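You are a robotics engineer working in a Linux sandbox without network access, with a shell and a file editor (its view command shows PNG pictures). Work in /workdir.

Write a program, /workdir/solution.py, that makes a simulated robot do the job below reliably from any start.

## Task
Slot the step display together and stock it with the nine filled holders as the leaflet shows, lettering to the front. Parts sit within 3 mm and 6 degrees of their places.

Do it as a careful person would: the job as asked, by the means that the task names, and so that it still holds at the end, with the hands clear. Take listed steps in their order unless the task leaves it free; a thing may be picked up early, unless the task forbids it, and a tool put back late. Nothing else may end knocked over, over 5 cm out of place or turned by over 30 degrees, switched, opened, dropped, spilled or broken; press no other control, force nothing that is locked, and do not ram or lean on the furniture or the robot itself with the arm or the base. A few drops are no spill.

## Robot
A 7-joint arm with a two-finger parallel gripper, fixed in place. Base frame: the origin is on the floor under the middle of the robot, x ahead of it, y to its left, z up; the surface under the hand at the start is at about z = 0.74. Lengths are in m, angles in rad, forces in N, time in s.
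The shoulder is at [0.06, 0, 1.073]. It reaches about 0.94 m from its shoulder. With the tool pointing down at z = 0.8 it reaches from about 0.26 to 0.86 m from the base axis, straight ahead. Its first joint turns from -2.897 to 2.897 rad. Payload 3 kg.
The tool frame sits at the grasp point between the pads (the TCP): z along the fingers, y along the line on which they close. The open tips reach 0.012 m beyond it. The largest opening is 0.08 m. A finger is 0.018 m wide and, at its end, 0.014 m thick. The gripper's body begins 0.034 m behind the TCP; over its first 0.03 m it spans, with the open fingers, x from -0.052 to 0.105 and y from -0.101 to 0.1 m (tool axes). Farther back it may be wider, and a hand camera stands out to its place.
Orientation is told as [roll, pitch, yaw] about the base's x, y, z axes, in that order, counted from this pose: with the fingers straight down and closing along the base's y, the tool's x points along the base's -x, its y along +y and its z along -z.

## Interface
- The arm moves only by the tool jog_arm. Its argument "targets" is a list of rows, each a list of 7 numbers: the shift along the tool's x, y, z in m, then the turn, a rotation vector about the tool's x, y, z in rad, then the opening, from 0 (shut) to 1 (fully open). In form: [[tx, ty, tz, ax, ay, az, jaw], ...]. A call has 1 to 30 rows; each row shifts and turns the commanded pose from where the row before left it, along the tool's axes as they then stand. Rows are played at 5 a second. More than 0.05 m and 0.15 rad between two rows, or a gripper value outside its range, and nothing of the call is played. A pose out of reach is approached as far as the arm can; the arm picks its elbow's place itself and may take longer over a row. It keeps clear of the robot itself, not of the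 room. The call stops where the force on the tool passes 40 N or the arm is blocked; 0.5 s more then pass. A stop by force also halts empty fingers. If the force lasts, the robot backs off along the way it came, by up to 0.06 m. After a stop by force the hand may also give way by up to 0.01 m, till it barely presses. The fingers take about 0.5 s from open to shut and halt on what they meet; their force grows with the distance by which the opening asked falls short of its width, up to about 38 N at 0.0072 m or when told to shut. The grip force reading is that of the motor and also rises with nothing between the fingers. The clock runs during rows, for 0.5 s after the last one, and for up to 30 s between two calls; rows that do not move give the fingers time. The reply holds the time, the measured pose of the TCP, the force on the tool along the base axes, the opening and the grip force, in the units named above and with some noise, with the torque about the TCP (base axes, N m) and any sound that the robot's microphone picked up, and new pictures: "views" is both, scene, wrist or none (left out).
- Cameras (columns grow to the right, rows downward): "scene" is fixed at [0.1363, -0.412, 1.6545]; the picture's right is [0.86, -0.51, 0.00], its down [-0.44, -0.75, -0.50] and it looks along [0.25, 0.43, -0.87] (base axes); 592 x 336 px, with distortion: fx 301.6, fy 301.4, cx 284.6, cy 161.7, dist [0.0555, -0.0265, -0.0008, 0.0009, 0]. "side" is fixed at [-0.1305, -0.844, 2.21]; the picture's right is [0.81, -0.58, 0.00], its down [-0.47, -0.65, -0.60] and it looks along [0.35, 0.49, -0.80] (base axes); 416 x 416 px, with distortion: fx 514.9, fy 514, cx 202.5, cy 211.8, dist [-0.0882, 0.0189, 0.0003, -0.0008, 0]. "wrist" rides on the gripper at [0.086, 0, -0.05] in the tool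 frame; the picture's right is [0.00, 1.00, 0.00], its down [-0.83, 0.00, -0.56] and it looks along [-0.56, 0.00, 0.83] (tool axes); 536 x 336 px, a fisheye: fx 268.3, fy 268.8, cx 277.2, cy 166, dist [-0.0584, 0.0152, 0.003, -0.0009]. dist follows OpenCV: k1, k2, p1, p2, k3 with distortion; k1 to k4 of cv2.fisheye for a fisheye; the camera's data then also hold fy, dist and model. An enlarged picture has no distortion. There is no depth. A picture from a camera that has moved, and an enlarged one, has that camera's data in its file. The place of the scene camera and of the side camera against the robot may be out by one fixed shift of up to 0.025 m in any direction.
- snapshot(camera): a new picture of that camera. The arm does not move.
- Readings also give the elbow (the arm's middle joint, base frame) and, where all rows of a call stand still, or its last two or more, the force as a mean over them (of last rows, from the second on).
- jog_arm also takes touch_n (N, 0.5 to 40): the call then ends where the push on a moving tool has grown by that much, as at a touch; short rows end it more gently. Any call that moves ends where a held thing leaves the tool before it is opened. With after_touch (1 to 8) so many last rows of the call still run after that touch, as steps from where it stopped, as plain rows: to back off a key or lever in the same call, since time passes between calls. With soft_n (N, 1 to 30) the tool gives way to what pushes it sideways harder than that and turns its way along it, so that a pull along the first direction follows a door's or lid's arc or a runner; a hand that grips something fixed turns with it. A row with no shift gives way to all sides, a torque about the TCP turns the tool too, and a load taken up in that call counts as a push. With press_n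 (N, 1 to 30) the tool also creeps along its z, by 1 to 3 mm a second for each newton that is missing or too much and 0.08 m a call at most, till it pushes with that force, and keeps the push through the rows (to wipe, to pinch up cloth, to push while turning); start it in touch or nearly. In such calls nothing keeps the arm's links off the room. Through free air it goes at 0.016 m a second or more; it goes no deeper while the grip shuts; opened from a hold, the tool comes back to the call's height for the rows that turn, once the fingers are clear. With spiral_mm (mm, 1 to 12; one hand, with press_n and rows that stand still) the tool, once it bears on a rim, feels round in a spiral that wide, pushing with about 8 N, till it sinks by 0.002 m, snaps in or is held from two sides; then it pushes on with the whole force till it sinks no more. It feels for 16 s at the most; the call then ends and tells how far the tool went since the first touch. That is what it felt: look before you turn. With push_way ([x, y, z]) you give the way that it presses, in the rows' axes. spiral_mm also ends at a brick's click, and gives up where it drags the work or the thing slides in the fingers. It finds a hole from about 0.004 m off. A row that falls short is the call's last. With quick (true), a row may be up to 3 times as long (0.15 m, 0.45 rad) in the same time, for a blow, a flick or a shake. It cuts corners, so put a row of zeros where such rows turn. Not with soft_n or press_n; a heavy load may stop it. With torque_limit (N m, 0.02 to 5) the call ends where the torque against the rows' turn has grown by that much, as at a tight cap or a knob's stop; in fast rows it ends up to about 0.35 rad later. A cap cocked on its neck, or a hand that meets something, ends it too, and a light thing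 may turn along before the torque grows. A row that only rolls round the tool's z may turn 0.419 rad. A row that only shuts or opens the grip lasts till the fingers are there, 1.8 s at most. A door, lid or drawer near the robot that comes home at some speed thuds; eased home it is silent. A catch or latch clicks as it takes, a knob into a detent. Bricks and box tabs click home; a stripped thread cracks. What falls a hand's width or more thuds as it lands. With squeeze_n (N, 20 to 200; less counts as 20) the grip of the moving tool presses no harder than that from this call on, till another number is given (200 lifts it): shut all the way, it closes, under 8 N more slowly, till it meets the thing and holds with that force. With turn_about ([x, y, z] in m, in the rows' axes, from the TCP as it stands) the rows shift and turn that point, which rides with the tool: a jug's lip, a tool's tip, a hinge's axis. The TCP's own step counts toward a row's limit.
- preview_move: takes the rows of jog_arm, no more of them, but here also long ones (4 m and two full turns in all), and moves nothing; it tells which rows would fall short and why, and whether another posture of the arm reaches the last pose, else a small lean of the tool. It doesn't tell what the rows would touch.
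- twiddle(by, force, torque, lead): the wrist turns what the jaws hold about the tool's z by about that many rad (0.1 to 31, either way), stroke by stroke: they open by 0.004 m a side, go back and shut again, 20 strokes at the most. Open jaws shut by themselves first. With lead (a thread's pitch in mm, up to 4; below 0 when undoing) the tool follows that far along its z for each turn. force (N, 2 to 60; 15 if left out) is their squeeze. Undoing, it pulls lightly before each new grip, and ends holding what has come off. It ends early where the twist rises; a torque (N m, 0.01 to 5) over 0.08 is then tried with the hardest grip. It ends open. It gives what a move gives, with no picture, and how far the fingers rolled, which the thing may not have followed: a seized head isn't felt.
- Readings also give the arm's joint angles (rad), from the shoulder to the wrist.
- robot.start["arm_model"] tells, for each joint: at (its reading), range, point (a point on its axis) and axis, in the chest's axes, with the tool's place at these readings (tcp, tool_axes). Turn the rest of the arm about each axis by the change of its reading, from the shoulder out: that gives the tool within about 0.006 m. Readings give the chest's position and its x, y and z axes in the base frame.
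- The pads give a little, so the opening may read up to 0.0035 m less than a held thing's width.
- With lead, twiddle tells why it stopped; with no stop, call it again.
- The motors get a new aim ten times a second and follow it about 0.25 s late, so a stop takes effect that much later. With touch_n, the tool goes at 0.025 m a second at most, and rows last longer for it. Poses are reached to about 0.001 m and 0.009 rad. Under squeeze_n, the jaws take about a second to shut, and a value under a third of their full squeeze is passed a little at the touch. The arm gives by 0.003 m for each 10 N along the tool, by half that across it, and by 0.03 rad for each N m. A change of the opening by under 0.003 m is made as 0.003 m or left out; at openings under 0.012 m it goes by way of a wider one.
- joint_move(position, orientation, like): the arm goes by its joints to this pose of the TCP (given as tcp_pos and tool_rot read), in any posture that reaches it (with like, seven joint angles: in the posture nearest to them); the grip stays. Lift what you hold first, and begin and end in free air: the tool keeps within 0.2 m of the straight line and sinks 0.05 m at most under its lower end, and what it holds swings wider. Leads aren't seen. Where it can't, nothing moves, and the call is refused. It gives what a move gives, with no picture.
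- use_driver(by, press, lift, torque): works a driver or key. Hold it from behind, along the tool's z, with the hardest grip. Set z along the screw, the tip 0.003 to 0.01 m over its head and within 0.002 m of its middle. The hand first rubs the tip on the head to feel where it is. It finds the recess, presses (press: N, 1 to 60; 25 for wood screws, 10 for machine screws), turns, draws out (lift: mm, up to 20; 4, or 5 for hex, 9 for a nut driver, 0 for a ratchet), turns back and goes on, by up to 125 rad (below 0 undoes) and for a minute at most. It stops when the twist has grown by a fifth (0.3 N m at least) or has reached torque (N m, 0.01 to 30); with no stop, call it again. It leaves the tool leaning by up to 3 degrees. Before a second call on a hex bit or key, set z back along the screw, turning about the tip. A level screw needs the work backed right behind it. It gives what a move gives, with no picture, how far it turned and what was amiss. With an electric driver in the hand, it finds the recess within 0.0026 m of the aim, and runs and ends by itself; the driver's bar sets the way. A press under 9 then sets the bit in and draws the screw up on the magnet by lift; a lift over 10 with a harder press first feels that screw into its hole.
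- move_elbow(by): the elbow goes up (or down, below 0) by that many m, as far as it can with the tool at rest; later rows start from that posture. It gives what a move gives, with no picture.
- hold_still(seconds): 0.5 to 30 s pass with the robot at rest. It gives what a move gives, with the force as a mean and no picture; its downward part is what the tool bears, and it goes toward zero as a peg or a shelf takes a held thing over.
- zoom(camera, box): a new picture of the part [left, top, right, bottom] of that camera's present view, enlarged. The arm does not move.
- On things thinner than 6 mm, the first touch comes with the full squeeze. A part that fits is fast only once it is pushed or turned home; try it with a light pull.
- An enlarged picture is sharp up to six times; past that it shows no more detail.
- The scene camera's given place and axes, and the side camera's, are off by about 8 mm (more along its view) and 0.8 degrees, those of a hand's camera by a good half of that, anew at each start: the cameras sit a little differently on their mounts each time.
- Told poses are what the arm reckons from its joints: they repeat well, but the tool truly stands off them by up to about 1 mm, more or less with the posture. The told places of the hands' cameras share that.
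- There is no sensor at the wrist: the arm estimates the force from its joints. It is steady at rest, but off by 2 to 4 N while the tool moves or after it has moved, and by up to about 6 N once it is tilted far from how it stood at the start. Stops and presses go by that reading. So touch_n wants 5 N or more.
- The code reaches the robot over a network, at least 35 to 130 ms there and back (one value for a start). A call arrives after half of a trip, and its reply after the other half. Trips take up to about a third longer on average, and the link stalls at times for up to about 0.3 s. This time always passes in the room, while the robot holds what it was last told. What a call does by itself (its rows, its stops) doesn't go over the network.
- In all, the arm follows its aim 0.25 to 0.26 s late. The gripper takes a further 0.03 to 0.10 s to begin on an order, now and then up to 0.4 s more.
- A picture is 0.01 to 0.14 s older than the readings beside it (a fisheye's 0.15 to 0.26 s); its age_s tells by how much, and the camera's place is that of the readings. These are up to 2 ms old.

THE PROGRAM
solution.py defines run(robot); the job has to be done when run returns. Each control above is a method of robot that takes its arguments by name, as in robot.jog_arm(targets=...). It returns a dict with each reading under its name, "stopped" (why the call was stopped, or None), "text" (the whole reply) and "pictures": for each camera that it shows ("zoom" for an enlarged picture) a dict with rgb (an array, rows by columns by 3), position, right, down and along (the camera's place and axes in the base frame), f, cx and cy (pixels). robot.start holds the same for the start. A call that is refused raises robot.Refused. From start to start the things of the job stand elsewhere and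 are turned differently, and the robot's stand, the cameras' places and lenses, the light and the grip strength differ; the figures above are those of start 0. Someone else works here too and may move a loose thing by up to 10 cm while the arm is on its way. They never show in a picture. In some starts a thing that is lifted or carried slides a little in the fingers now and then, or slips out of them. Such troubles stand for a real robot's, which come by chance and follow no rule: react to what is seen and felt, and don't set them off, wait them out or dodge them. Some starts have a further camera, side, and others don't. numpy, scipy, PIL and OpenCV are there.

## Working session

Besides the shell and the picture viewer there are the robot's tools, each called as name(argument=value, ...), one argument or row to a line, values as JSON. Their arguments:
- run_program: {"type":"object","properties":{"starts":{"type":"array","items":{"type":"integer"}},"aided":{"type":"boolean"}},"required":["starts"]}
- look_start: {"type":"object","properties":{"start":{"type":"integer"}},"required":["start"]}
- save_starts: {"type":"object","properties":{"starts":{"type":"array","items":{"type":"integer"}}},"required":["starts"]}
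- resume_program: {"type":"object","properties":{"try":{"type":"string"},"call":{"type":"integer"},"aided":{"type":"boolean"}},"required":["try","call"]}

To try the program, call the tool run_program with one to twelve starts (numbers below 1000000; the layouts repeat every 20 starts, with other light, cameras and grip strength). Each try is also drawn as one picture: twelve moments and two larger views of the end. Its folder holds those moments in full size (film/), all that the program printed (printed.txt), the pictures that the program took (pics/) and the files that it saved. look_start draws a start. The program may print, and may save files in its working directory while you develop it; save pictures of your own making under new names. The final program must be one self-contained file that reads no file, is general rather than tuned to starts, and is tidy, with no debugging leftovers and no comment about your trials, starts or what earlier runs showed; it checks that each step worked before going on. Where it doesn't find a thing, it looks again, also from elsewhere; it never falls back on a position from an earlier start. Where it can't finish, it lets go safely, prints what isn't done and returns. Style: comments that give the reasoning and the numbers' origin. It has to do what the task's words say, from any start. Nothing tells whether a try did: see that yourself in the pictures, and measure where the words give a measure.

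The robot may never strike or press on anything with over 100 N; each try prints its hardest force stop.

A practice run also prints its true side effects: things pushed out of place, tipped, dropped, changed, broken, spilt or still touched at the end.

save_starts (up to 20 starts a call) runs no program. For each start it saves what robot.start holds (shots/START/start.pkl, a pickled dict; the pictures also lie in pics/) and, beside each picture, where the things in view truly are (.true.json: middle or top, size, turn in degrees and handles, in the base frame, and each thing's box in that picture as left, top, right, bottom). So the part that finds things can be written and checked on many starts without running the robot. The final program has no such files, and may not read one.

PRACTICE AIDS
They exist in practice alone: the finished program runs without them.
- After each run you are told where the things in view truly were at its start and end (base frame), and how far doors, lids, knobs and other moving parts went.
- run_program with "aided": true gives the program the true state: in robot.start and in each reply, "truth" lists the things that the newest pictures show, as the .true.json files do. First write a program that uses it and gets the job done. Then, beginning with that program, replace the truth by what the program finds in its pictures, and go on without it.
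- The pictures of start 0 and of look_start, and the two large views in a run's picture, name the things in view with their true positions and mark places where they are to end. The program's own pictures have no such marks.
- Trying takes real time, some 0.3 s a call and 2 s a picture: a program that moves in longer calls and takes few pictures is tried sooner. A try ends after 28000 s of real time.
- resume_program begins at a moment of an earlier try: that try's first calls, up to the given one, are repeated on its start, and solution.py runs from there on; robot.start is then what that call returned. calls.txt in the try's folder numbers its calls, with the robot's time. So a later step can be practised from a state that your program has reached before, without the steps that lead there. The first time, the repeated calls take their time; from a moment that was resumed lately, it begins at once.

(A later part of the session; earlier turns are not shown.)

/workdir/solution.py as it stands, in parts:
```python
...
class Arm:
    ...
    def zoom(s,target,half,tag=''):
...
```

```bash
cd /workdir && mkdir -p src && cat > src/a_basics.py <<'E'
"""Slot the step display together and stock it, as its leaflet shows."""
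import itertools

import cv2
import numpy as np
from scipy.ndimage import gaussian_filter1d, maximum_filter
from scipy.spatial.transform import Rotation

# ------------------------------------------------------------------ poses
# Lengths are in mm and angles in rad; a pose is a 4 x 4 matrix.


def pose(shift=(0, 0, 0), turn=(0, 0, 0)):
    result = np.eye(4)
    result[:3, :3] = Rotation.from_rotvec(turn).as_matrix()
    result[:3, 3] = shift
    return result


def inverse(frame):
    return np.linalg.inv(frame)


def transform(frame, points):
    return np.asarray(points, float) @ frame[:3, :3].T + frame[:3, 3]


def difference(first, second):
    """Shift and turn that lead from first to second, in the axes of first."""
    step = inverse(first) @ second
    return np.r_[step[:3, 3], Rotation.from_matrix(step[:3, :3]).as_rotvec()]


def nudged(frame, step):
    return frame @ pose(step[:3], step[3:])


def raised(frame, height):
    return pose((0, 0, height)) @ frame


def at_height(frame, z):
    return raised(frame, z - frame[2, 3])


def heading(frame):
    return np.arctan2(-frame[0, 1], frame[1, 1])


def norm(vector):
    return np.linalg.norm(vector, axis=-1)


FINGERS_DOWN = np.diag([-1.0, 1.0, -1.0, 1.0])


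def tool_pose(position, yaw, pitch=0.0, roll=0.0):
    """At yaw 0 the camera is on the -x side; a positive pitch lifts it."""
    turn = Rotation.from_euler("xyz", [roll, pitch, yaw]).as_rotvec()
    return pose(position, turn) @ FINGERS_DOWN


E
cat > src/c_camera.py <<'E'
# ---------------------------------------------------------------- pictures


class Picture:
    """A picture with its lens. error is the camera's true pose in its told one."""

    def __init__(self, shot, error, tool=None, gap=0.0):
        self.rgb = np.ascontiguousarray(shot["rgb"])
        self.told = np.eye(4)
        axes = np.array([shot["right"], shot["down"], shot["along"]]).T
        self.told[:3, :3] = Rotation.from_matrix(axes).as_matrix()
        self.told[:3, 3] = 1000 * np.array(shot["position"])
        self.focal = np.array([shot["f"], shot.get("fy", shot["f"])])
        self.middle = np.array([shot["cx"], shot["cy"]])
        self.model, self.dist = shot.get("model"), shot.get("dist")
        self.error, self.tool, self.gap = error, tool, gap

    @property
    def pose(self):
        return self.told @ self.error

    def project(self, points, camera=None):
        local = transform(inverse(self.pose if camera is None else camera), points)
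        flat = local[..., :2] / np.maximum(local[..., 2:], 1.0)
        if self.model == "fisheye":
            radius = np.maximum(norm(flat), 1e-9)[..., None]
            angle = np.arctan(radius)
            flat = flat / radius * angle * np.polyval([*self.dist[::-1], 1], angle ** 2)
        elif self.model:
            # The polynomial only holds inside the field of view.
            square = np.minimum(norm(flat) ** 2, 1.5)[..., None]
            flat = flat * (1 + self.dist[0] * square + self.dist[1] * square ** 2)
        return flat * self.focal + self.middle

    def contains(self, pixels, margin=3):
        size = np.array(self.rgb.shape[1::-1])
        return ((pixels >= margin) & (pixels <= size - 1 - margin)).all(axis=-1)

    def colours(self, pixels):
        """Interpolated colours at a table (rows x columns x 2) of pixels."""
        return cv2.remap(self.rgb.astype(np.float32), pixels.astype(np.float32), None,
                         cv2.INTER_LINEAR, borderMode=cv2.BORDER_REPLICATE)


E
cat > src/e_arm.py <<'E'
# --------------------------------------------------------------------- arm

SHOULDER = np.array([60.0, 0.0, 1073.0])
FULL_OPENING = 80.0
# The hand camera's nominal mount, from the robot's data.
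MOUNT = np.array([[0, -0.8271, -0.5621, 86.0],
                  [1, 0, 0, 0],
                  [0, -0.5621, 0.8271, -50.0],
                  [0, 0, 0, 1]])


def bearing(position):
    return np.arctan2(position[1] - SHOULDER[1], position[0] - SHOULDER[0])


def wrist_angles(tool):
    """Roll, pitch and yaw, the yaw unwound the way the last joint must take it.

    That joint allows yaws of -2.08 to 3.65 from the arm's bearing, so the
    cut lies in the middle of the sector it can't pass.
    """
    roll, pitch, yaw = Rotation.from_matrix((tool @ FINGERS_DOWN)[:3, :3]).as_euler("xyz")
    cut = bearing(tool[:3, 3]) - 2.36
    return np.array([roll, pitch, cut + (yaw - cut) % (2 * np.pi)])


def stretch(tool):
    """Shoulder-to-wrist distance. The wrist is 207 behind the TCP and 88 aside."""
    axis = tool[:3, 2]
    line = tool[:3, 3] - 207 * axis - SHOULDER
    along = line @ axis
    return np.hypot(along, norm(line - along * axis) - 88)


def reachable(tool, spare=0.0):
    """Upper arm and forearm add up to 719; a straight elbow steers badly."""
    yaw = wrist_angles(tool)[2] - bearing(tool[:3, 3] - 207 * tool[:3, 2])
    return 200 + spare < stretch(tool) < 714 - spare and -2.03 < yaw < 3.6


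class Arm:
    """Absolute moves on top of jog_arm, and pictures from the hand camera."""

    def __init__(self, robot):
        self.robot = robot
        self.camera_error = np.eye(4)
        self.shift_bias, self.turn_bias = np.zeros(3), np.zeros(3)
        self.reply = robot.hold_still(seconds=0.5)
        self.settled = True
        self.wide = self.picture(robot.snapshot(camera="wrist")["pictures"]["wrist"])
        self.aim = self.wide.tool
        self.opening = self.gap

    @property
    def gap(self):
        return 1000 * self.reply["finger_gap"]

    @property
    def tool(self):
        """The measured TCP pose, made to agree with the hand camera's readings."""
        roll, pitch, yaw = self.reply["tool_rot"]
        position = 1000 * np.array(self.reply["tcp_pos"]) + self.shift_bias
        return pose(position, self.turn_bias) @ tool_pose((0, 0, 0), yaw, pitch, roll)

    def go(self, *goals, step=40.0, rest=0, **options):
        """Move through the goals, step mm a row. Gives the reason of a stop, or None."""
        way = [self.aim]
        for goal in goals:
            start, end = (np.r_[p[:3, 3], wrist_angles(p)] for p in (way[-1], goal))
            change = end - start
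            count = int(np.ceil(max(norm(change[:3]) / step, norm(change[3:]) / 0.12, 1) - 1e-6))
            for share in np.arange(1, count + 1) / count:
                *position, roll, pitch, yaw = start + share * change
                way.append(tool_pose(position, yaw, pitch, roll))
        way += [way[-1]] * rest
        scale = np.array([1e-3] * 3 + [1] * 3)
        jaw = min(self.opening / FULL_OPENING, 1.0)
        rows = [[*(difference(a, b) * scale).tolist(), jaw] for a, b in zip(way, way[1:])]
        self.settled = False
        for first in range(0, len(rows), 30):
            self.reply = self.robot.jog_arm(targets=rows[first:first + 30], **options)
            if self.reply["stopped"]:
                self.aim = self.tool
                return self.reply["stopped"]
        self.aim, self.settled = way[-1], rest >= 3
        return None

    def set_opening(self, opening):
        self.opening = opening
        return self.go(rest=4)

    def picture(self, shot):
        picture = Picture(shot, self.camera_error, gap=self.gap)
        picture.tool = picture.told @ inverse(MOUNT)
        measured = self.tool
        self.shift_bias += picture.tool[:3, 3] - measured[:3, 3]
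        self.turn_bias += Rotation.from_matrix(picture.tool[:3, :3] @ measured[:3, :3].T).as_rotvec()
        return picture

    def look(self, points, margin=8):
        """An enlarged picture that frames the points. Pictures lag, so rest first."""
        if not self.settled:
            self.reply, self.settled = self.robot.hold_still(seconds=0.6), True
        size = np.array(self.wide.rgb.shape[1::-1])
        pixels = self.wide.project(points, self.tool @ MOUNT @ self.camera_error)
        low = np.clip(pixels.min(axis=0) - margin, 0, size - 40)
        high = np.clip(pixels.max(axis=0) + margin, low + 40, size)
        box = [int(value) for value in (*low, *high)]
        return self.picture(self.robot.zoom(camera="wrist", box=box)["pictures"]["zoom"])


def viewpoint(target, distance, yaw, pitch):
    """The tool pose that sees the target in the part of the view clear of the fingers.

    That is 0.42 rad from the tool's z. Where the arm is too short, the view
    is taken flatter, which brings the wrist in.
    """
    sight = np.array([-np.sin(0.42), 0, np.cos(0.42)])
    for change in sorted(np.arange(-1.0, 1.01, 0.05), key=abs):
        tool = tool_pose(target, yaw, pitch + change) @ pose(-MOUNT[:3, 3] - distance * sight)
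        if reachable(tool, spare=15):
            return tool
    return None


E
cat > dev/mk.sh <<'E'
#!/bin/bash
# usage: mk.sh [dev suffix files]
cd /workdir; cat src/*.py "$@" > solution.py; python3 -m py_compile solution.py
E
chmod +x dev/mk.sh
cat > dev/collect.py <<'E'
def run(robot):
    import pickle
    b=[t for t in robot.start['truth'] if t['name']=='name board'][0]
    K=pose(np.array(b['centre'])*1000*[1,1,0],(0,0,np.radians(b['yaw']+90)))@pose((202,0,758)); ky=heading(K)
    arm=Arm(robot); L=[]
    def ring(c,r): return [c+np.array([r*np.cos(a),r*np.sin(a),0]) for a in np.arange(12)*np.pi/6]
    def view(tag,c,r,d,yaw,pitch):
        T=viewpoint(c,d,yaw,pitch)
        s=arm.go(T,rest=3); p=arm.look(ring(c,r)); print(tag,s,np.round(T[:3,3]),np.round(wrist_angles(T),2),np.round(difference(T,p.tool)*[1,1,1,1e3,1e3,1e3],1),arm.reply['joint angles'],p.focal[0])
        L.append((tag,dict(p.__dict__)))
    for y in (240,0,-240):
        c=transform(K,(-70,y,0))
        for yaw,pitch in ((ky,0.0),(ky,0.5))[::1 if y else -1]: view('survey',c,190,420,yaw,pitch)
    c=K[:3,3];az=bearing(c)
    for yaw,pitch,d in ((-1.57,0,360),(-1.57,.55,300),(0,0,240),(1.57,.55,300),(1.57,0,360),(3.1,.4,330)):
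        view('calib',c,135,d,az+yaw,pitch)
    arm.go(viewpoint(transform(K,(120,0,40)),380,ky,-.3)); arm.set_opening(6)
    L.append(('leaflet',dict(arm.look(ring(transform(K,(170,-30,40)),150)).__dict__)))
    L.append(('fingers',dict(arm.look(ring(arm.tool[:3,3],22)).__dict__)))
    pickle.dump((K,L),open('log.pkl','wb'))
E
dev/mk.sh dev/collect.py
```

```text
(no output)
```

run_program(
  starts=[0,1,3,6,8,10,13,16,17,19],
  aided=true,
)

```text
start 0: the program ran to its end; ended at 42 s after 30 calls; force stops 0; side effects: none; picture: runs/008_start0/film.png
truly, at the start (base frame, m): stepped side panel middle [0.577, 0.296, 0.797], turned -180.0 degrees; stepped side panel middle [0.622, 0.296, 0.797], turned -180.0 degrees; name board middle [0.342, 0.034, 0.759], turned -90.0 degrees; pocket shelf middle [0.35, 0.302, 0.758], turned -90.0 degrees; filled gift holder middle [0.477, -0.228, 0.804], turned -92.0 degrees; filled gift holder middle [0.377, -0.146, 0.804], turned -85.0 degrees; filled gift holder middle [0.577, -0.31, 0.804], turned -78.0 degrees; notched rail middle [0.378, 0.034, 0.759], turned -90.0 degrees; pocket shelf middle [0.43, 0.302, 0.758], turned -90.0 degrees; filled gift holder middle [0.377, -0.31, 0.804], turned -96.0 degrees; filled gift holder middle [0.574, -0.163, 0.804], turned 3.0 degrees; filled gift holder middle [0.37, -0.235, 0.804], turned 178.0 degrees; notched rail middle [0.414, 0.034, 0.759], turned -90.0 degrees; pocket shelf middle [0.51, 0.302, 0.758], turned -90.0 degrees; filled gift holder middle [0.477, -0.31, 0.804], turned -100.0 degrees; filled gift holder middle [0.577, -0.228, 0.804], turned -93.0 degrees
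truly, at the end (base frame, m): stepped side panel middle [0.577, 0.296, 0.797], turned -180.0 degrees; stepped side panel middle [0.622, 0.296, 0.797], turned -180.0 degrees; name board middle [0.342, 0.034, 0.759], turned -90.0 degrees; pocket shelf middle [0.35, 0.302, 0.758], turned -90.0 degrees; filled gift holder middle [0.477, -0.228, 0.804], turned -92.0 degrees; filled gift holder middle [0.377, -0.146, 0.804], turned -85.0 degrees; filled gift holder middle [0.577, -0.31, 0.804], turned -78.0 degrees; notched rail middle [0.378, 0.034, 0.759], turned -90.0 degrees; pocket shelf middle [0.43, 0.302, 0.758], turned -90.0 degrees; filled gift holder middle [0.377, -0.31, 0.804], turned -96.0 degrees; filled gift holder middle [0.574, -0.163, 0.804], turned 3.0 degrees; filled gift holder middle [0.37, -0.235, 0.804], turned 178.0 degrees; notched rail middle [0.414, 0.034, 0.759], turned -90.0 degrees; pocket shelf middle [0.51, 0.302, 0.758], turned -90.0 degrees; filled gift holder middle [0.477, -0.31, 0.804], turned -100.0 degrees; filled gift holder middle [0.577, -0.228, 0.804], turned -93.0 degrees
survey None [ 389.  274. 1091.] [0. 0. 0.] [ 0.2 -0.5 -0.1  0.5 -0.  -1. ] [0.691, -0.382, 0.003, 2.417, 0.002, 1.107, 0.693] 451.9
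survey None [ 559.  274. 1092.] [0.  0.5 0. ] [-0.  -0.  -0.3  1.9 -1.8 -2.9] [0.546, 0.356, -0.147, 1.501, 0.239, 1.751, 0.38] 454.3
survey None [ 559.   34. 1092.] [0.  0.5 0. ] [-0.4 -0.1  0.6  2.2 -2.4 -2.6] [0.325, 0.168, -0.288, 1.765, 0.059, 1.714, 0.017] 451.9
survey None [ 389.   34. 1091.] [0. 0. 0.] [ 0.3 -0.1  0.4  3.1  0.2  3.3] [0.335, -0.731, -0.204, 2.667, -0.148, 1.199, 0.241] 449.6
survey None [ 389. -206. 1091.] [0. 0. 0.] [ 0.7 -0.2  0.6  1.4 -0.1  1.7] [0.15, -0.641, -0.627, 2.512, -0.387, 1.199, -0.227] 449.6
survey None [ 559. -206. 1092.] [0.  0.5 0. ] [-0.1 -0.2  0.7 -3.4 -2.   2.4] [0.251, 0.33, -0.679, 1.627, 0.0, 1.712, -0.445] 451.9
calib None [ 540.   95. 1037.] [ 0.   0.  -1.5] [-0.1 -0.3  0.4  0.9  1.8  0.8] [0.499, -0.143, -0.3, 2.321, -0.049, 0.958, 1.731] 554.3
calib None [550. -52. 968.] [-0.    0.55 -1.5 ] [ 0.2  0.6 -0.   0.9  2.2 -2.2] [0.316, 0.103, -0.593, 2.246, 0.646, 1.119, 0.834] 461.2
calib None [532.  33. 927.] [0.   0.   0.07] [-0.2  0.   0.1 -0.5  4.9  1.7] [0.569, 0.012, -0.499, 2.473, 0.01, 0.663, -0.007] 361.7
calib None [538. 120. 968.] [0.   0.55 1.64] [ 0.2  0.1 -0.3 -1.   1.1 -0.4] [0.703, 0.084, -0.298, 2.257, -0.567, 1.075, -0.894] 461.2
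calib None [ 548.  -27. 1037.] [0.   0.   1.64] [ 0.1 -0.3 -0.1  3.7  2.4  2.2] [0.599, -0.173, -0.637, 2.321, -0.127, 0.96, -1.595] 554.3
calib None [ 491.   32. 1008.] [0.   0.4  3.17] [-0.1  0.2  0.2 -4.1 -1.4 -1.9] [0.661, -0.482, -0.677, 2.77, -0.709, 0.438, -2.588] 507.6

start 1: the program ran to its end; ended at 45 s after 30 calls; force stops 0; side effects: none; picture: runs/008_start1/film.png
truly, at the start (base frame, m): stepped side panel middle [0.234, 0.794, 0.797], turned -135.0 degrees; stepped side panel middle [0.266, 0.826, 0.797], turned -135.0 degrees; name board middle [0.253, 0.443, 0.759], turned -45.0 degrees; pocket shelf middle [0.069, 0.638, 0.758], turned -45.0 degrees; filled gift holder middle [0.534, 0.353, 0.804], turned -47.0 degrees; filled gift holder middle [0.405, 0.354, 0.804], turned 123.0 degrees; filled gift holder middle [0.663, 0.366, 0.804], turned -33.0 degrees; notched rail middle [0.279, 0.468, 0.759], turned -45.0 degrees; pocket shelf middle [0.126, 0.694, 0.758], turned -45.0 degrees; filled gift holder middle [0.497, 0.235, 0.804], turned -108.0 degrees; filled gift holder middle [0.54, 0.476, 0.804], turned -165.0 degrees; filled gift holder middle [0.474, 0.297, 0.804], turned 35.0 degrees; notched rail middle [0.304, 0.494, 0.759], turned -45.0 degrees; pocket shelf middle [0.182, 0.751, 0.758], turned -45.0 degrees; filled gift holder middle [0.592, 0.295, 0.804], turned -55.0 degrees; filled gift holder middle [0.605, 0.424, 0.804], turned -48.0 degrees
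truly, at the end (base frame, m): stepped side panel middle [0.234, 0.794, 0.797], turned -135.0 degrees; stepped side panel middle [0.266, 0.826, 0.797], turned -135.0 degrees; name board middle [0.253, 0.443, 0.759], turned -45.0 degrees; pocket shelf middle [0.069, 0.638, 0.758], turned -45.0 degrees; filled gift holder middle [0.534, 0.353, 0.804], turned -47.0 degrees; filled gift holder middle [0.405, 0.354, 0.804], turned 123.0 degrees; filled gift holder middle [0.663, 0.366, 0.804], turned -33.0 degrees; notched rail middle [0.279, 0.468, 0.759], turned -45.0 degrees; pocket shelf middle [0.126, 0.694, 0.758], turned -45.0 degrees; filled gift holder middle [0.497, 0.235, 0.804], turned -108.0 degrees; filled gift holder middle [0.54, 0.476, 0.804], turned -165.0 degrees; filled gift holder middle [0.474, 0.297, 0.804], turned 35.0 degrees; notched rail middle [0.304, 0.494, 0.759], turned -45.0 degrees; pocket shelf middle [0.182, 0.751, 0.758], turned -45.0 degrees; filled gift holder middle [0.592, 0.295, 0.804], turned -55.0 degrees; filled gift holder middle [0.605, 0.424, 0.804], turned -48.0 degrees
survey None [ 116.  646. 1091.] [0.   0.   0.79] [-0.1 -0.4 -0.4 -0.2  2.6  4.7] [0.981, 0.347, 0.59, 1.613, -0.199, 1.244, 0.826] 445.1
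survey None [ 164.  694. 1102.] [-0.    0.2   0.79] [ 0.2 -0.  -1.1  2.4  1.2 -2.8] [1.08, 0.721, 0.545, 0.988, -0.213, 1.663, 0.742] 456.6
survey None [ 371.  561. 1101.] [0.   0.35 0.79] [-0.2 -0.6 -0.1 -2.1 -0.   3.4] [0.714, 0.588, 0.482, 1.175, -0.131, 1.763, 0.38] 463.6
survey None [ 286.  476. 1091.] [0.   0.   0.79] [ 0.1 -0.4 -0.2  2.4 -2.6 -0.6] [0.579, -0.091, 0.536, 2.105, 0.049, 1.114, 0.305] 445.1
survey None [ 456.  306. 1091.] [0.   0.   0.79] [-0.1 -0.7  0.1  2.6 -2.2 -0.3] [0.384, -0.164, 0.264, 2.194, 0.047, 1.103, -0.162] 445.1
survey None [ 552.  403. 1098.] [0.   0.4  0.79] [ 0.1 -0.4  0.2 -4.7 -4.9  1.4] [0.51, 0.599, 0.29, 1.115, -0.164, 1.845, -0.012] 467.2
calib None [ 343.  616. 1037.] [-0.    0.   -0.52] [ 0.1 -0.   0.2  2.7  1.1 -2.5] [0.935, 0.44, 0.25, 1.56, -0.112, 1.157, 1.723] 553.1
calib None [471. 543. 968.] [ 0.    0.55 -0.52] [ 0.   0.5 -0.7 -2.6  0.9  3.1] [0.559, 0.611, 0.3, 1.515, 0.394, 1.197, 1.164] 461.0
calib None [390. 576. 927.] [0.   0.   1.05] [ 0.1  0.2 -0.3  0.1 -3.7  1.9] [0.695, 0.538, 0.408, 1.742, -0.258, 0.911, 0.161] 361.7
calib None [321. 629. 968.] [0.   0.55 2.62] [-0.2 -0.2 -0.6 -2.4  1.6  1. ] [0.948, 0.658, 0.489, 1.471, -0.827, 1.384, -0.951] 461.2
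calib None [ 449.  556. 1037.] [0.   0.   2.62] [ 0.  -0.3 -0.2 -2.3  3.8 -0.2] [0.447, 0.511, 0.642, 1.552, -0.325, 1.189, -1.471] 554.3
calib None [ 368.  541. 1008.] [0.   0.4  4.15] [ 0.9  0.1 -0.   0.1 -0.   0.1] [0.105, 0.26, 0.953, 2.171, -0.483, 0.456, -2.754] 508.5

start 3: the program ran to its end; ended at 42 s after 30 calls; force stops 0; side effects: none; picture: runs/008_start3/film.png
truly, at the start (base frame, m): stepped side panel middle [0.627, 0.296, 0.797], turned -180.0 degrees; stepped side panel middle [0.672, 0.296, 0.797], turned -180.0 degrees; name board middle [0.392, 0.034, 0.759], turned -90.0 degrees; pocket shelf middle [0.4, 0.302, 0.758], turned -90.0 degrees; filled gift holder middle [0.527, -0.228, 0.804], turned -92.0 degrees; filled gift holder middle [0.427, -0.146, 0.804], turned -85.0 degrees; filled gift holder middle [0.627, -0.31, 0.804], turned -78.0 degrees; notched rail middle [0.428, 0.034, 0.759], turned -90.0 degrees; pocket shelf middle [0.48, 0.302, 0.758], turned -90.0 degrees; filled gift holder middle [0.444, -0.311, 0.804], turned 140.0 degrees; filled gift holder middle [0.62, -0.14, 0.804], turned 78.0 degrees; filled gift holder middle [0.442, -0.211, 0.804], turned -91.0 degrees; notched rail middle [0.464, 0.034, 0.759], turned -90.0 degrees; pocket shelf middle [0.56, 0.302, 0.758], turned -90.0 degrees; filled gift holder middle [0.527, -0.31, 0.804], turned -100.0 degrees; filled gift holder middle [0.627, -0.228, 0.804], turned -93.0 degrees
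truly, at the end (base frame, m): stepped side panel middle [0.627, 0.296, 0.797], turned -180.0 degrees; stepped side panel middle [0.672, 0.296, 0.797], turned -180.0 degrees; name board middle [0.392, 0.034, 0.759], turned -90.0 degrees; pocket shelf middle [0.4, 0.302, 0.758], turned -90.0 degrees; filled gift holder middle [0.527, -0.228, 0.804], turned -92.0 degrees; filled gift holder middle [0.427, -0.146, 0.804], turned -85.0 degrees; filled gift holder middle [0.627, -0.31, 0.804], turned -78.0 degrees; notched rail middle [0.428, 0.034, 0.759], turned -90.0 degrees; pocket shelf middle [0.48, 0.302, 0.758], turned -90.0 degrees; filled gift holder middle [0.444, -0.311, 0.804], turned 140.0 degrees; filled gift holder middle [0.62, -0.14, 0.804], turned 78.0 degrees; filled gift holder middle [0.442, -0.211, 0.804], turned -91.0 degrees; notched rail middle [0.464, 0.034, 0.759], turned -90.0 degrees; pocket shelf middle [0.56, 0.302, 0.758], turned -90.0 degrees; filled gift holder middle [0.527, -0.31, 0.804], turned -100.0 degrees; filled gift holder middle [0.627, -0.228, 0.804], turned -93.0 degrees
survey None [ 439.  274. 1091.] [0. 0. 0.] [ 0.4  0.3 -0.   1.  -0.2 -0.4] [0.578, -0.257, 0.047, 2.297, 0.012, 1.1, 0.616] 451.9
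survey None [ 609.  274. 1092.] [0.  0.5 0. ] [-0.3  0.5 -0.4 -1.9 -1.4 -1.8] [0.428, 0.536, -0.047, 1.22, 0.213, 1.848, 0.387] 454.3
survey None [ 609.   34. 1092.] [0.  0.5 0. ] [-0.6  0.8  0.4 -1.8 -1.1 -2.2] [0.197, 0.332, -0.171, 1.531, 0.068, 1.782, 0.014] 454.3
survey None [ 439.   34. 1091.] [0. 0. 0.] [-0.6  0.4  0.9 -0.3  4.6  1.8] [0.253, -0.536, -0.147, 2.541, -0.08, 1.138, 0.161] 449.6
survey None [ 439. -206. 1091.] [0. 0. 0.] [-1.3 -0.1  0.6  1.5 -1.1 -0.8] [0.052, -0.421, -0.501, 2.4, -0.22, 1.124, -0.318] 449.6
survey None [ 609. -206. 1092.] [0.  0.5 0. ] [-1.6  0.4 -0.5 -3.8 -1.4  1.9] [0.054, 0.482, -0.473, 1.367, 0.019, 1.803, -0.421] 454.3
calib None [ 590.   95. 1037.] [ 0.    0.   -1.51] [ 0.6  0.8  0.4  3.3 -1.3 -2.1] [0.463, 0.014, -0.284, 2.145, 0.003, 0.986, 1.677] 554.3
calib None [600. -52. 968.] [ 0.    0.55 -1.51] [ 0.5  0.8  0.1 -3.2  4.7  3. ] [0.236, 0.241, -0.508, 2.075, 0.703, 1.169, 0.85] 462.2
calib None [582.  33. 927.] [0.   0.   0.06] [-0.4  0.7  0.4 -1.6 -0.9  1.7] [0.398, 0.145, -0.332, 2.306, 0.075, 0.7, -0.052] 361.5
calib None [589. 120. 968.] [0.   0.55 1.63] [-0.8 -0.6 -0.7 -2.7 -1.4 -1.3] [0.522, 0.211, -0.154, 2.087, -0.555, 1.096, -0.946] 460.0
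calib None [ 598.  -27. 1037.] [0.   0.   1.63] [-0.4 -0.8  0.5 -0.7  0.1 -3.6] [0.248, 0.01, -0.295, 2.15, 0.003, 0.983, -1.688] 553.1
calib None [ 541.   33. 1008.] [0.   0.4  3.16] [ 0.9 -0.9  0.4 -1.4 -1.7 -0.6] [0.457, -0.255, -0.421, 2.649, -0.319, 0.34, -2.857] 505.8

start 6: the program ran to its end; ended at 44 s after 30 calls; force stops 0; side effects: none; picture: runs/008_start6/film.png
truly, at the start (base frame, m): stepped side panel middle [0.163, 0.653, 0.797], turned -135.0 degrees; stepped side panel middle [0.195, 0.684, 0.797], turned -135.0 degrees; name board middle [0.182, 0.301, 0.759], turned -45.0 degrees; pocket shelf middle [-0.001, 0.496, 0.758], turned -45.0 degrees; filled gift holder middle [0.463, 0.212, 0.804], turned -47.0 degrees; filled gift holder middle [0.315, 0.198, 0.804], turned 137.0 degrees; filled gift holder middle [0.592, 0.224, 0.804], turned -33.0 degrees; notched rail middle [0.208, 0.327, 0.759], turned -45.0 degrees; pocket shelf middle [0.055, 0.553, 0.758], turned -45.0 degrees; filled gift holder middle [0.433, 0.093, 0.804], turned -134.0 degrees; filled gift holder middle [0.476, 0.34, 0.804], turned -44.0 degrees; filled gift holder middle [0.378, 0.126, 0.804], turned -172.0 degrees; notched rail middle [0.233, 0.352, 0.759], turned -45.0 degrees; pocket shelf middle [0.112, 0.61, 0.758], turned -45.0 degrees; filled gift holder middle [0.521, 0.154, 0.804], turned -55.0 degrees; filled gift holder middle [0.534, 0.282, 0.804], turned -48.0 degrees
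truly, at the end (base frame, m): stepped side panel middle [0.163, 0.653, 0.797], turned -135.0 degrees; stepped side panel middle [0.195, 0.684, 0.797], turned -135.0 degrees; name board middle [0.182, 0.301, 0.759], turned -45.0 degrees; pocket shelf middle [-0.001, 0.496, 0.758], turned -45.0 degrees; filled gift holder middle [0.463, 0.212, 0.804], turned -47.0 degrees; filled gift holder middle [0.315, 0.198, 0.804], turned 137.0 degrees; filled gift holder middle [0.592, 0.224, 0.804], turned -33.0 degrees; notched rail middle [0.208, 0.327, 0.759], turned -45.0 degrees; pocket shelf middle [0.055, 0.553, 0.758], turned -45.0 degrees; filled gift holder middle [0.433, 0.093, 0.804], turned -134.0 degrees; filled gift holder middle [0.476, 0.34, 0.804], turned -44.0 degrees; filled gift holder middle [0.378, 0.126, 0.804], turned -172.0 degrees; notched rail middle [0.233, 0.352, 0.759], turned -45.0 degrees; pocket shelf middle [0.112, 0.61, 0.758], turned -45.0 degrees; filled gift holder middle [0.521, 0.154, 0.804], turned -55.0 degrees; filled gift holder middle [0.534, 0.282, 0.804], turned -48.0 degrees
survey None [  45.  504. 1091.] [0.   0.   0.79] [ 0.4 -0.   0.3  0.6  0.5  3.2] [1.494, -0.147, 0.101, 2.183, 0.017, 1.105, 0.805] 442.8
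survey None [ 166.  624. 1092.] [0.   0.5  0.79] [-0.2 -0.4 -0.4 -2.  -3.   0.3] [1.337, 0.583, -0.037, 1.152, 0.271, 1.84, 0.534] 474.4
survey None [ 335.  454. 1092.] [0.   0.5  0.79] [-0.4 -0.2 -0.5 -1.8 -3.   0.5] [1.114, 0.257, -0.145, 1.635, 0.126, 1.742, 0.169] 474.4
survey None [ 215.  334. 1091.] [0.   0.   0.79] [-0.  -0.   0.4  3.6  1.  -0.4] [1.194, -0.578, -0.051, 2.574, -0.033, 1.147, 0.379] 445.1
survey None [ 385.  164. 1091.] [0.   0.   0.79] [ 0.6 -0.3  0.2  3.8  1.1 -0.5] [0.939, -0.653, -0.417, 2.58, -0.272, 1.185, -0.08] 445.1
survey None [ 505.  285. 1092.] [0.   0.5  0.79] [-0.5 -0.2 -0.1 -0.2  0.1 -2.3] [1.002, 0.274, -0.452, 1.646, 0.0, 1.737, -0.253] 472.9
calib None [ 273.  475. 1037.] [ 0.    0.   -0.54] [ 0.4  0.2  0.2 -1.4  1.8  2.4] [1.258, -0.045, -0.108, 2.217, -0.003, 0.969, 1.693] 554.3
calib None [399. 400. 968.] [ 0.    0.55 -0.54] [ 0.2  0.  -0.4 -3.6  0.2  0.2] [1.117, 0.176, -0.419, 2.147, 0.661, 1.133, 0.857] 461.2
calib None [319. 434. 927.] [0.   0.   1.03] [ 0.6  0.1 -0.1 -4.7  0.7 -1.4] [1.243, 0.089, -0.209, 2.372, 0.038, 0.684, -0.03] 361.5
calib None [251. 488. 968.] [-0.    0.55  2.6 ] [-0.2 -0.3  0.2 -3.1 -2.2 -0.5] [1.438, 0.164, -0.089, 2.15, -0.572, 1.094, -0.918] 457.6
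calib None [ 377.  413. 1037.] [0.  0.  2.6] [ 0.1  0.4 -0.   0.8  0.8 -2.3] [1.18, -0.049, -0.262, 2.217, -0.016, 0.97, -1.677] 556.3
calib None [ 296.  399. 1008.] [0.   0.4  4.13] [ 0.1  0.3  0.  -0.6 -0.9  1.1] [1.377, -0.314, -0.382, 2.707, -0.344, 0.344, -2.841] 508.5

start 8: the program ran to its end; ended at 46 s after 30 calls; force stops 0; side effects: none; picture: runs/008_start8/film.png
truly, at the start (base frame, m): stepped side panel middle [0.269, 0.688, 0.797], turned -135.0 degrees; stepped side panel middle [0.301, 0.72, 0.797], turned -135.0 degrees; name board middle [0.289, 0.337, 0.759], turned -45.0 degrees; pocket shelf middle [0.105, 0.532, 0.758], turned -45.0 degrees; filled gift holder middle [0.569, 0.247, 0.804], turned -47.0 degrees; filled gift holder middle [0.455, 0.245, 0.804], turned 24.0 degrees; filled gift holder middle [0.698, 0.26, 0.804], turned -33.0 degrees; notched rail middle [0.314, 0.362, 0.759], turned -45.0 degrees; pocket shelf middle [0.161, 0.588, 0.758], turned -45.0 degrees; filled gift holder middle [0.557, 0.118, 0.804], turned -51.0 degrees; filled gift holder middle [0.582, 0.376, 0.804], turned -44.0 degrees; filled gift holder middle [0.499, 0.176, 0.804], turned -37.0 degrees; notched rail middle [0.339, 0.387, 0.759], turned -45.0 degrees; pocket shelf middle [0.218, 0.645, 0.758], turned -45.0 degrees; filled gift holder middle [0.638, 0.205, 0.804], turned -140.0 degrees; filled gift holder middle [0.64, 0.318, 0.804], turned -48.0 degrees
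truly, at the end (base frame, m): stepped side panel middle [0.269, 0.688, 0.797], turned -135.0 degrees; stepped side panel middle [0.301, 0.72, 0.797], turned -135.0 degrees; name board middle [0.289, 0.337, 0.759], turned -45.0 degrees; pocket shelf middle [0.105, 0.532, 0.758], turned -45.0 degrees; filled gift holder middle [0.569, 0.247, 0.804], turned -47.0 degrees; filled gift holder middle [0.455, 0.245, 0.804], turned 24.0 degrees; filled gift holder middle [0.698, 0.26, 0.804], turned -33.0 degrees; notched rail middle [0.314, 0.362, 0.759], turned -45.0 degrees; pocket shelf middle [0.161, 0.588, 0.758], turned -45.0 degrees; filled gift holder middle [0.557, 0.118, 0.804], turned -51.0 degrees; filled gift holder middle [0.582, 0.376, 0.804], turned -44.0 degrees; filled gift holder middle [0.499, 0.176, 0.804], turned -37.0 degrees; notched rail middle [0.339, 0.387, 0.759], turned -45.0 degrees; pocket shelf middle [0.218, 0.645, 0.758], turned -45.0 degrees; filled gift holder middle [0.638, 0.205, 0.804], turned -140.0 degrees; filled gift holder middle [0.64, 0.318, 0.804], turned -48.0 degrees
survey None [ 152.  540. 1091.] [0.   0.   0.79] [ 0.2 -0.1  0.6 -1.1 -4.6  2.1] [0.876, -0.023, 0.524, 2.04, 0.01, 1.117, 0.611] 442.8
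survey None [ 249.  636. 1098.] [0.   0.4  0.79] [-0.2  0.5  0.2 -1.9 -0.3 -2.5] [0.965, 0.723, 0.463, 0.963, -0.084, 1.85, 0.579] 468.5
survey None [ 442.  490. 1092.] [0.   0.5  0.79] [-0.5  0.3  0.1 -2.3 -0.3 -3.3] [0.658, 0.649, 0.372, 1.072, -0.119, 1.946, 0.211] 472.9
survey None [ 322.  370. 1091.] [0.   0.   0.79] [ 0.1 -0.1 -0.2 -0.9  0.7 -2.9] [0.534, -0.326, 0.389, 2.339, 0.136, 1.11, 0.054] 445.1
survey None [ 492.  200. 1091.] [0.   0.   0.79] [-0.  -0.6  0.2 -1.   0.8 -2.7] [0.332, -0.23, 0.096, 2.271, 0.024, 1.101, -0.375] 445.1
survey None [ 600.  309. 1095.] [0.   0.45 0.79] [-0.3 -0.3 -0.2  0.8 -3.1  1.1] [0.445, 0.562, 0.162, 1.169, -0.173, 1.855, -0.194] 469.6
calib None [ 384.  517. 1037.] [ 0.    0.   -0.66] [ 0.1 -0.2  0.3  2.5  4.1 -0.4] [0.803, 0.22, 0.222, 1.88, -0.051, 1.051, 1.703] 558.6
calib None [500. 427. 968.] [-0.    0.55 -0.66] [ 0.1  0.2 -0.2 -3.6 -1.9 -4. ] [0.487, 0.394, 0.162, 1.826, 0.517, 1.134, 1.025] 465.8
calib None [425. 470. 927.] [-0.    0.    0.91] [ 0.4 -0.   0.1 -0.9  0.5  3.3] [0.62, 0.33, 0.302, 2.039, -0.136, 0.791, 0.094] 356.6
calib None [364. 533. 968.] [0.   0.55 2.48] [-0.3  0.1 -0.6  1.6 -4.1  0.7] [0.806, 0.429, 0.442, 1.805, -0.744, 1.248, -0.899] 465.7
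calib None [ 480.  443. 1037.] [0.   0.   2.48] [-0.4 -0.5 -0.3 -2.3  2.7 -2.6] [0.368, 0.241, 0.478, 1.874, -0.131, 1.058, -1.585] 558.6
calib None [ 398.  439. 1008.] [0.   0.4  4.01] [ 0.4  0.4  0.1 -1.6  3.6  3. ] [0.358, -0.042, 0.559, 2.435, 0.0, 0.339, -3.087] 522.0

start 10: the program ran to its end; ended at 46 s after 30 calls; force stops 0; side effects: none; picture: runs/008_start10/film.png
truly, at the start (base frame, m): stepped side panel middle [0.234, 0.723, 0.797], turned -135.0 degrees; stepped side panel middle [0.266, 0.755, 0.797], turned -135.0 degrees; name board middle [0.253, 0.372, 0.759], turned -45.0 degrees; pocket shelf middle [0.069, 0.567, 0.758], turned -45.0 degrees; filled gift holder middle [0.539, 0.302, 0.804], turned 140.0 degrees; filled gift holder middle [0.413, 0.284, 0.804], turned -44.0 degrees; filled gift holder middle [0.663, 0.295, 0.804], turned -33.0 degrees; notched rail middle [0.279, 0.397, 0.759], turned -45.0 degrees; pocket shelf middle [0.126, 0.624, 0.758], turned -45.0 degrees; filled gift holder middle [0.515, 0.163, 0.804], turned 116.0 degrees; filled gift holder middle [0.547, 0.411, 0.804], turned -44.0 degrees; filled gift holder middle [0.463, 0.212, 0.804], turned -37.0 degrees; notched rail middle [0.304, 0.423, 0.759], turned -45.0 degrees; pocket shelf middle [0.182, 0.68, 0.758], turned -45.0 degrees; filled gift holder middle [0.592, 0.224, 0.804], turned -55.0 degrees; filled gift holder middle [0.605, 0.353, 0.804], turned -48.0 degrees
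truly, at the end (base frame, m): stepped side panel middle [0.234, 0.723, 0.797], turned -135.0 degrees; stepped side panel middle [0.266, 0.755, 0.797], turned -135.0 degrees; name board middle [0.253, 0.372, 0.759], turned -45.0 degrees; pocket shelf middle [0.069, 0.567, 0.758], turned -45.0 degrees; filled gift holder middle [0.539, 0.302, 0.804], turned 140.0 degrees; filled gift holder middle [0.413, 0.284, 0.804], turned -44.0 degrees; filled gift holder middle [0.663, 0.295, 0.804], turned -33.0 degrees; notched rail middle [0.279, 0.397, 0.759], turned -45.0 degrees; pocket shelf middle [0.126, 0.624, 0.758], turned -45.0 degrees; filled gift holder middle [0.515, 0.163, 0.804], turned 116.0 degrees; filled gift holder middle [0.547, 0.411, 0.804], turned -44.0 degrees; filled gift holder middle [0.463, 0.212, 0.804], turned -37.0 degrees; notched rail middle [0.304, 0.423, 0.759], turned -45.0 degrees; pocket shelf middle [0.182, 0.68, 0.758], turned -45.0 degrees; filled gift holder middle [0.592, 0.224, 0.804], turned -55.0 degrees; filled gift holder middle [0.605, 0.353, 0.804], turned -48.0 degrees
survey None [ 116.  575. 1091.] [0.   0.   0.79] [ 0.4 -0.2 -0.8  1.3 -3.6 -1.4] [1.037, 0.079, 0.449, 1.923, -0.04, 1.145, 0.714] 445.1
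survey None [ 201.  659. 1101.] [0.   0.35 0.79] [ 0.5 -0.3 -0.5  0.7 -3.5  2.1] [1.075, 0.698, 0.4, 0.981, -0.051, 1.785, 0.635] 461.2
survey None [ 406.  525. 1092.] [0.   0.5  0.79] [ 0.1 -0.5  0.2 -3.2  1.2 -0.8] [0.768, 0.681, 0.314, 1.011, -0.065, 1.96, 0.269] 476.5
survey None [ 286.  405. 1091.] [0.   0.   0.79] [ 0.2  0.   0.1  0.5 -0.7 -0.6] [0.728, -0.279, 0.311, 2.307, 0.094, 1.103, 0.197] 442.8
survey None [ 456.  235. 1091.] [0.   0.   0.79] [ 0.4 -0.5  0.3  0.7 -0.8 -1. ] [0.52, -0.276, 0.012, 2.32, 0.003, 1.098, -0.255] 445.1
survey None [ 576.  356. 1092.] [0.   0.5  0.79] [ 0.3 -0.   0.4 -1.5 -2.   2.2] [0.592, 0.648, 0.065, 1.037, -0.108, 1.953, -0.147] 472.9
calib None [ 345.  548. 1037.] [ 0.    0.   -0.58] [ 0.3 -0.1 -0.2  0.1  2.3 -0.5] [0.977, 0.239, 0.12, 1.845, -0.03, 1.058, 1.686] 557.5
calib None [468. 468. 968.] [ 0.    0.55 -0.58] [-0.1 -0.4  0.  -4.3  4.   1.4] [0.642, 0.415, 0.082, 1.789, 0.552, 1.159, 1.018] 461.2
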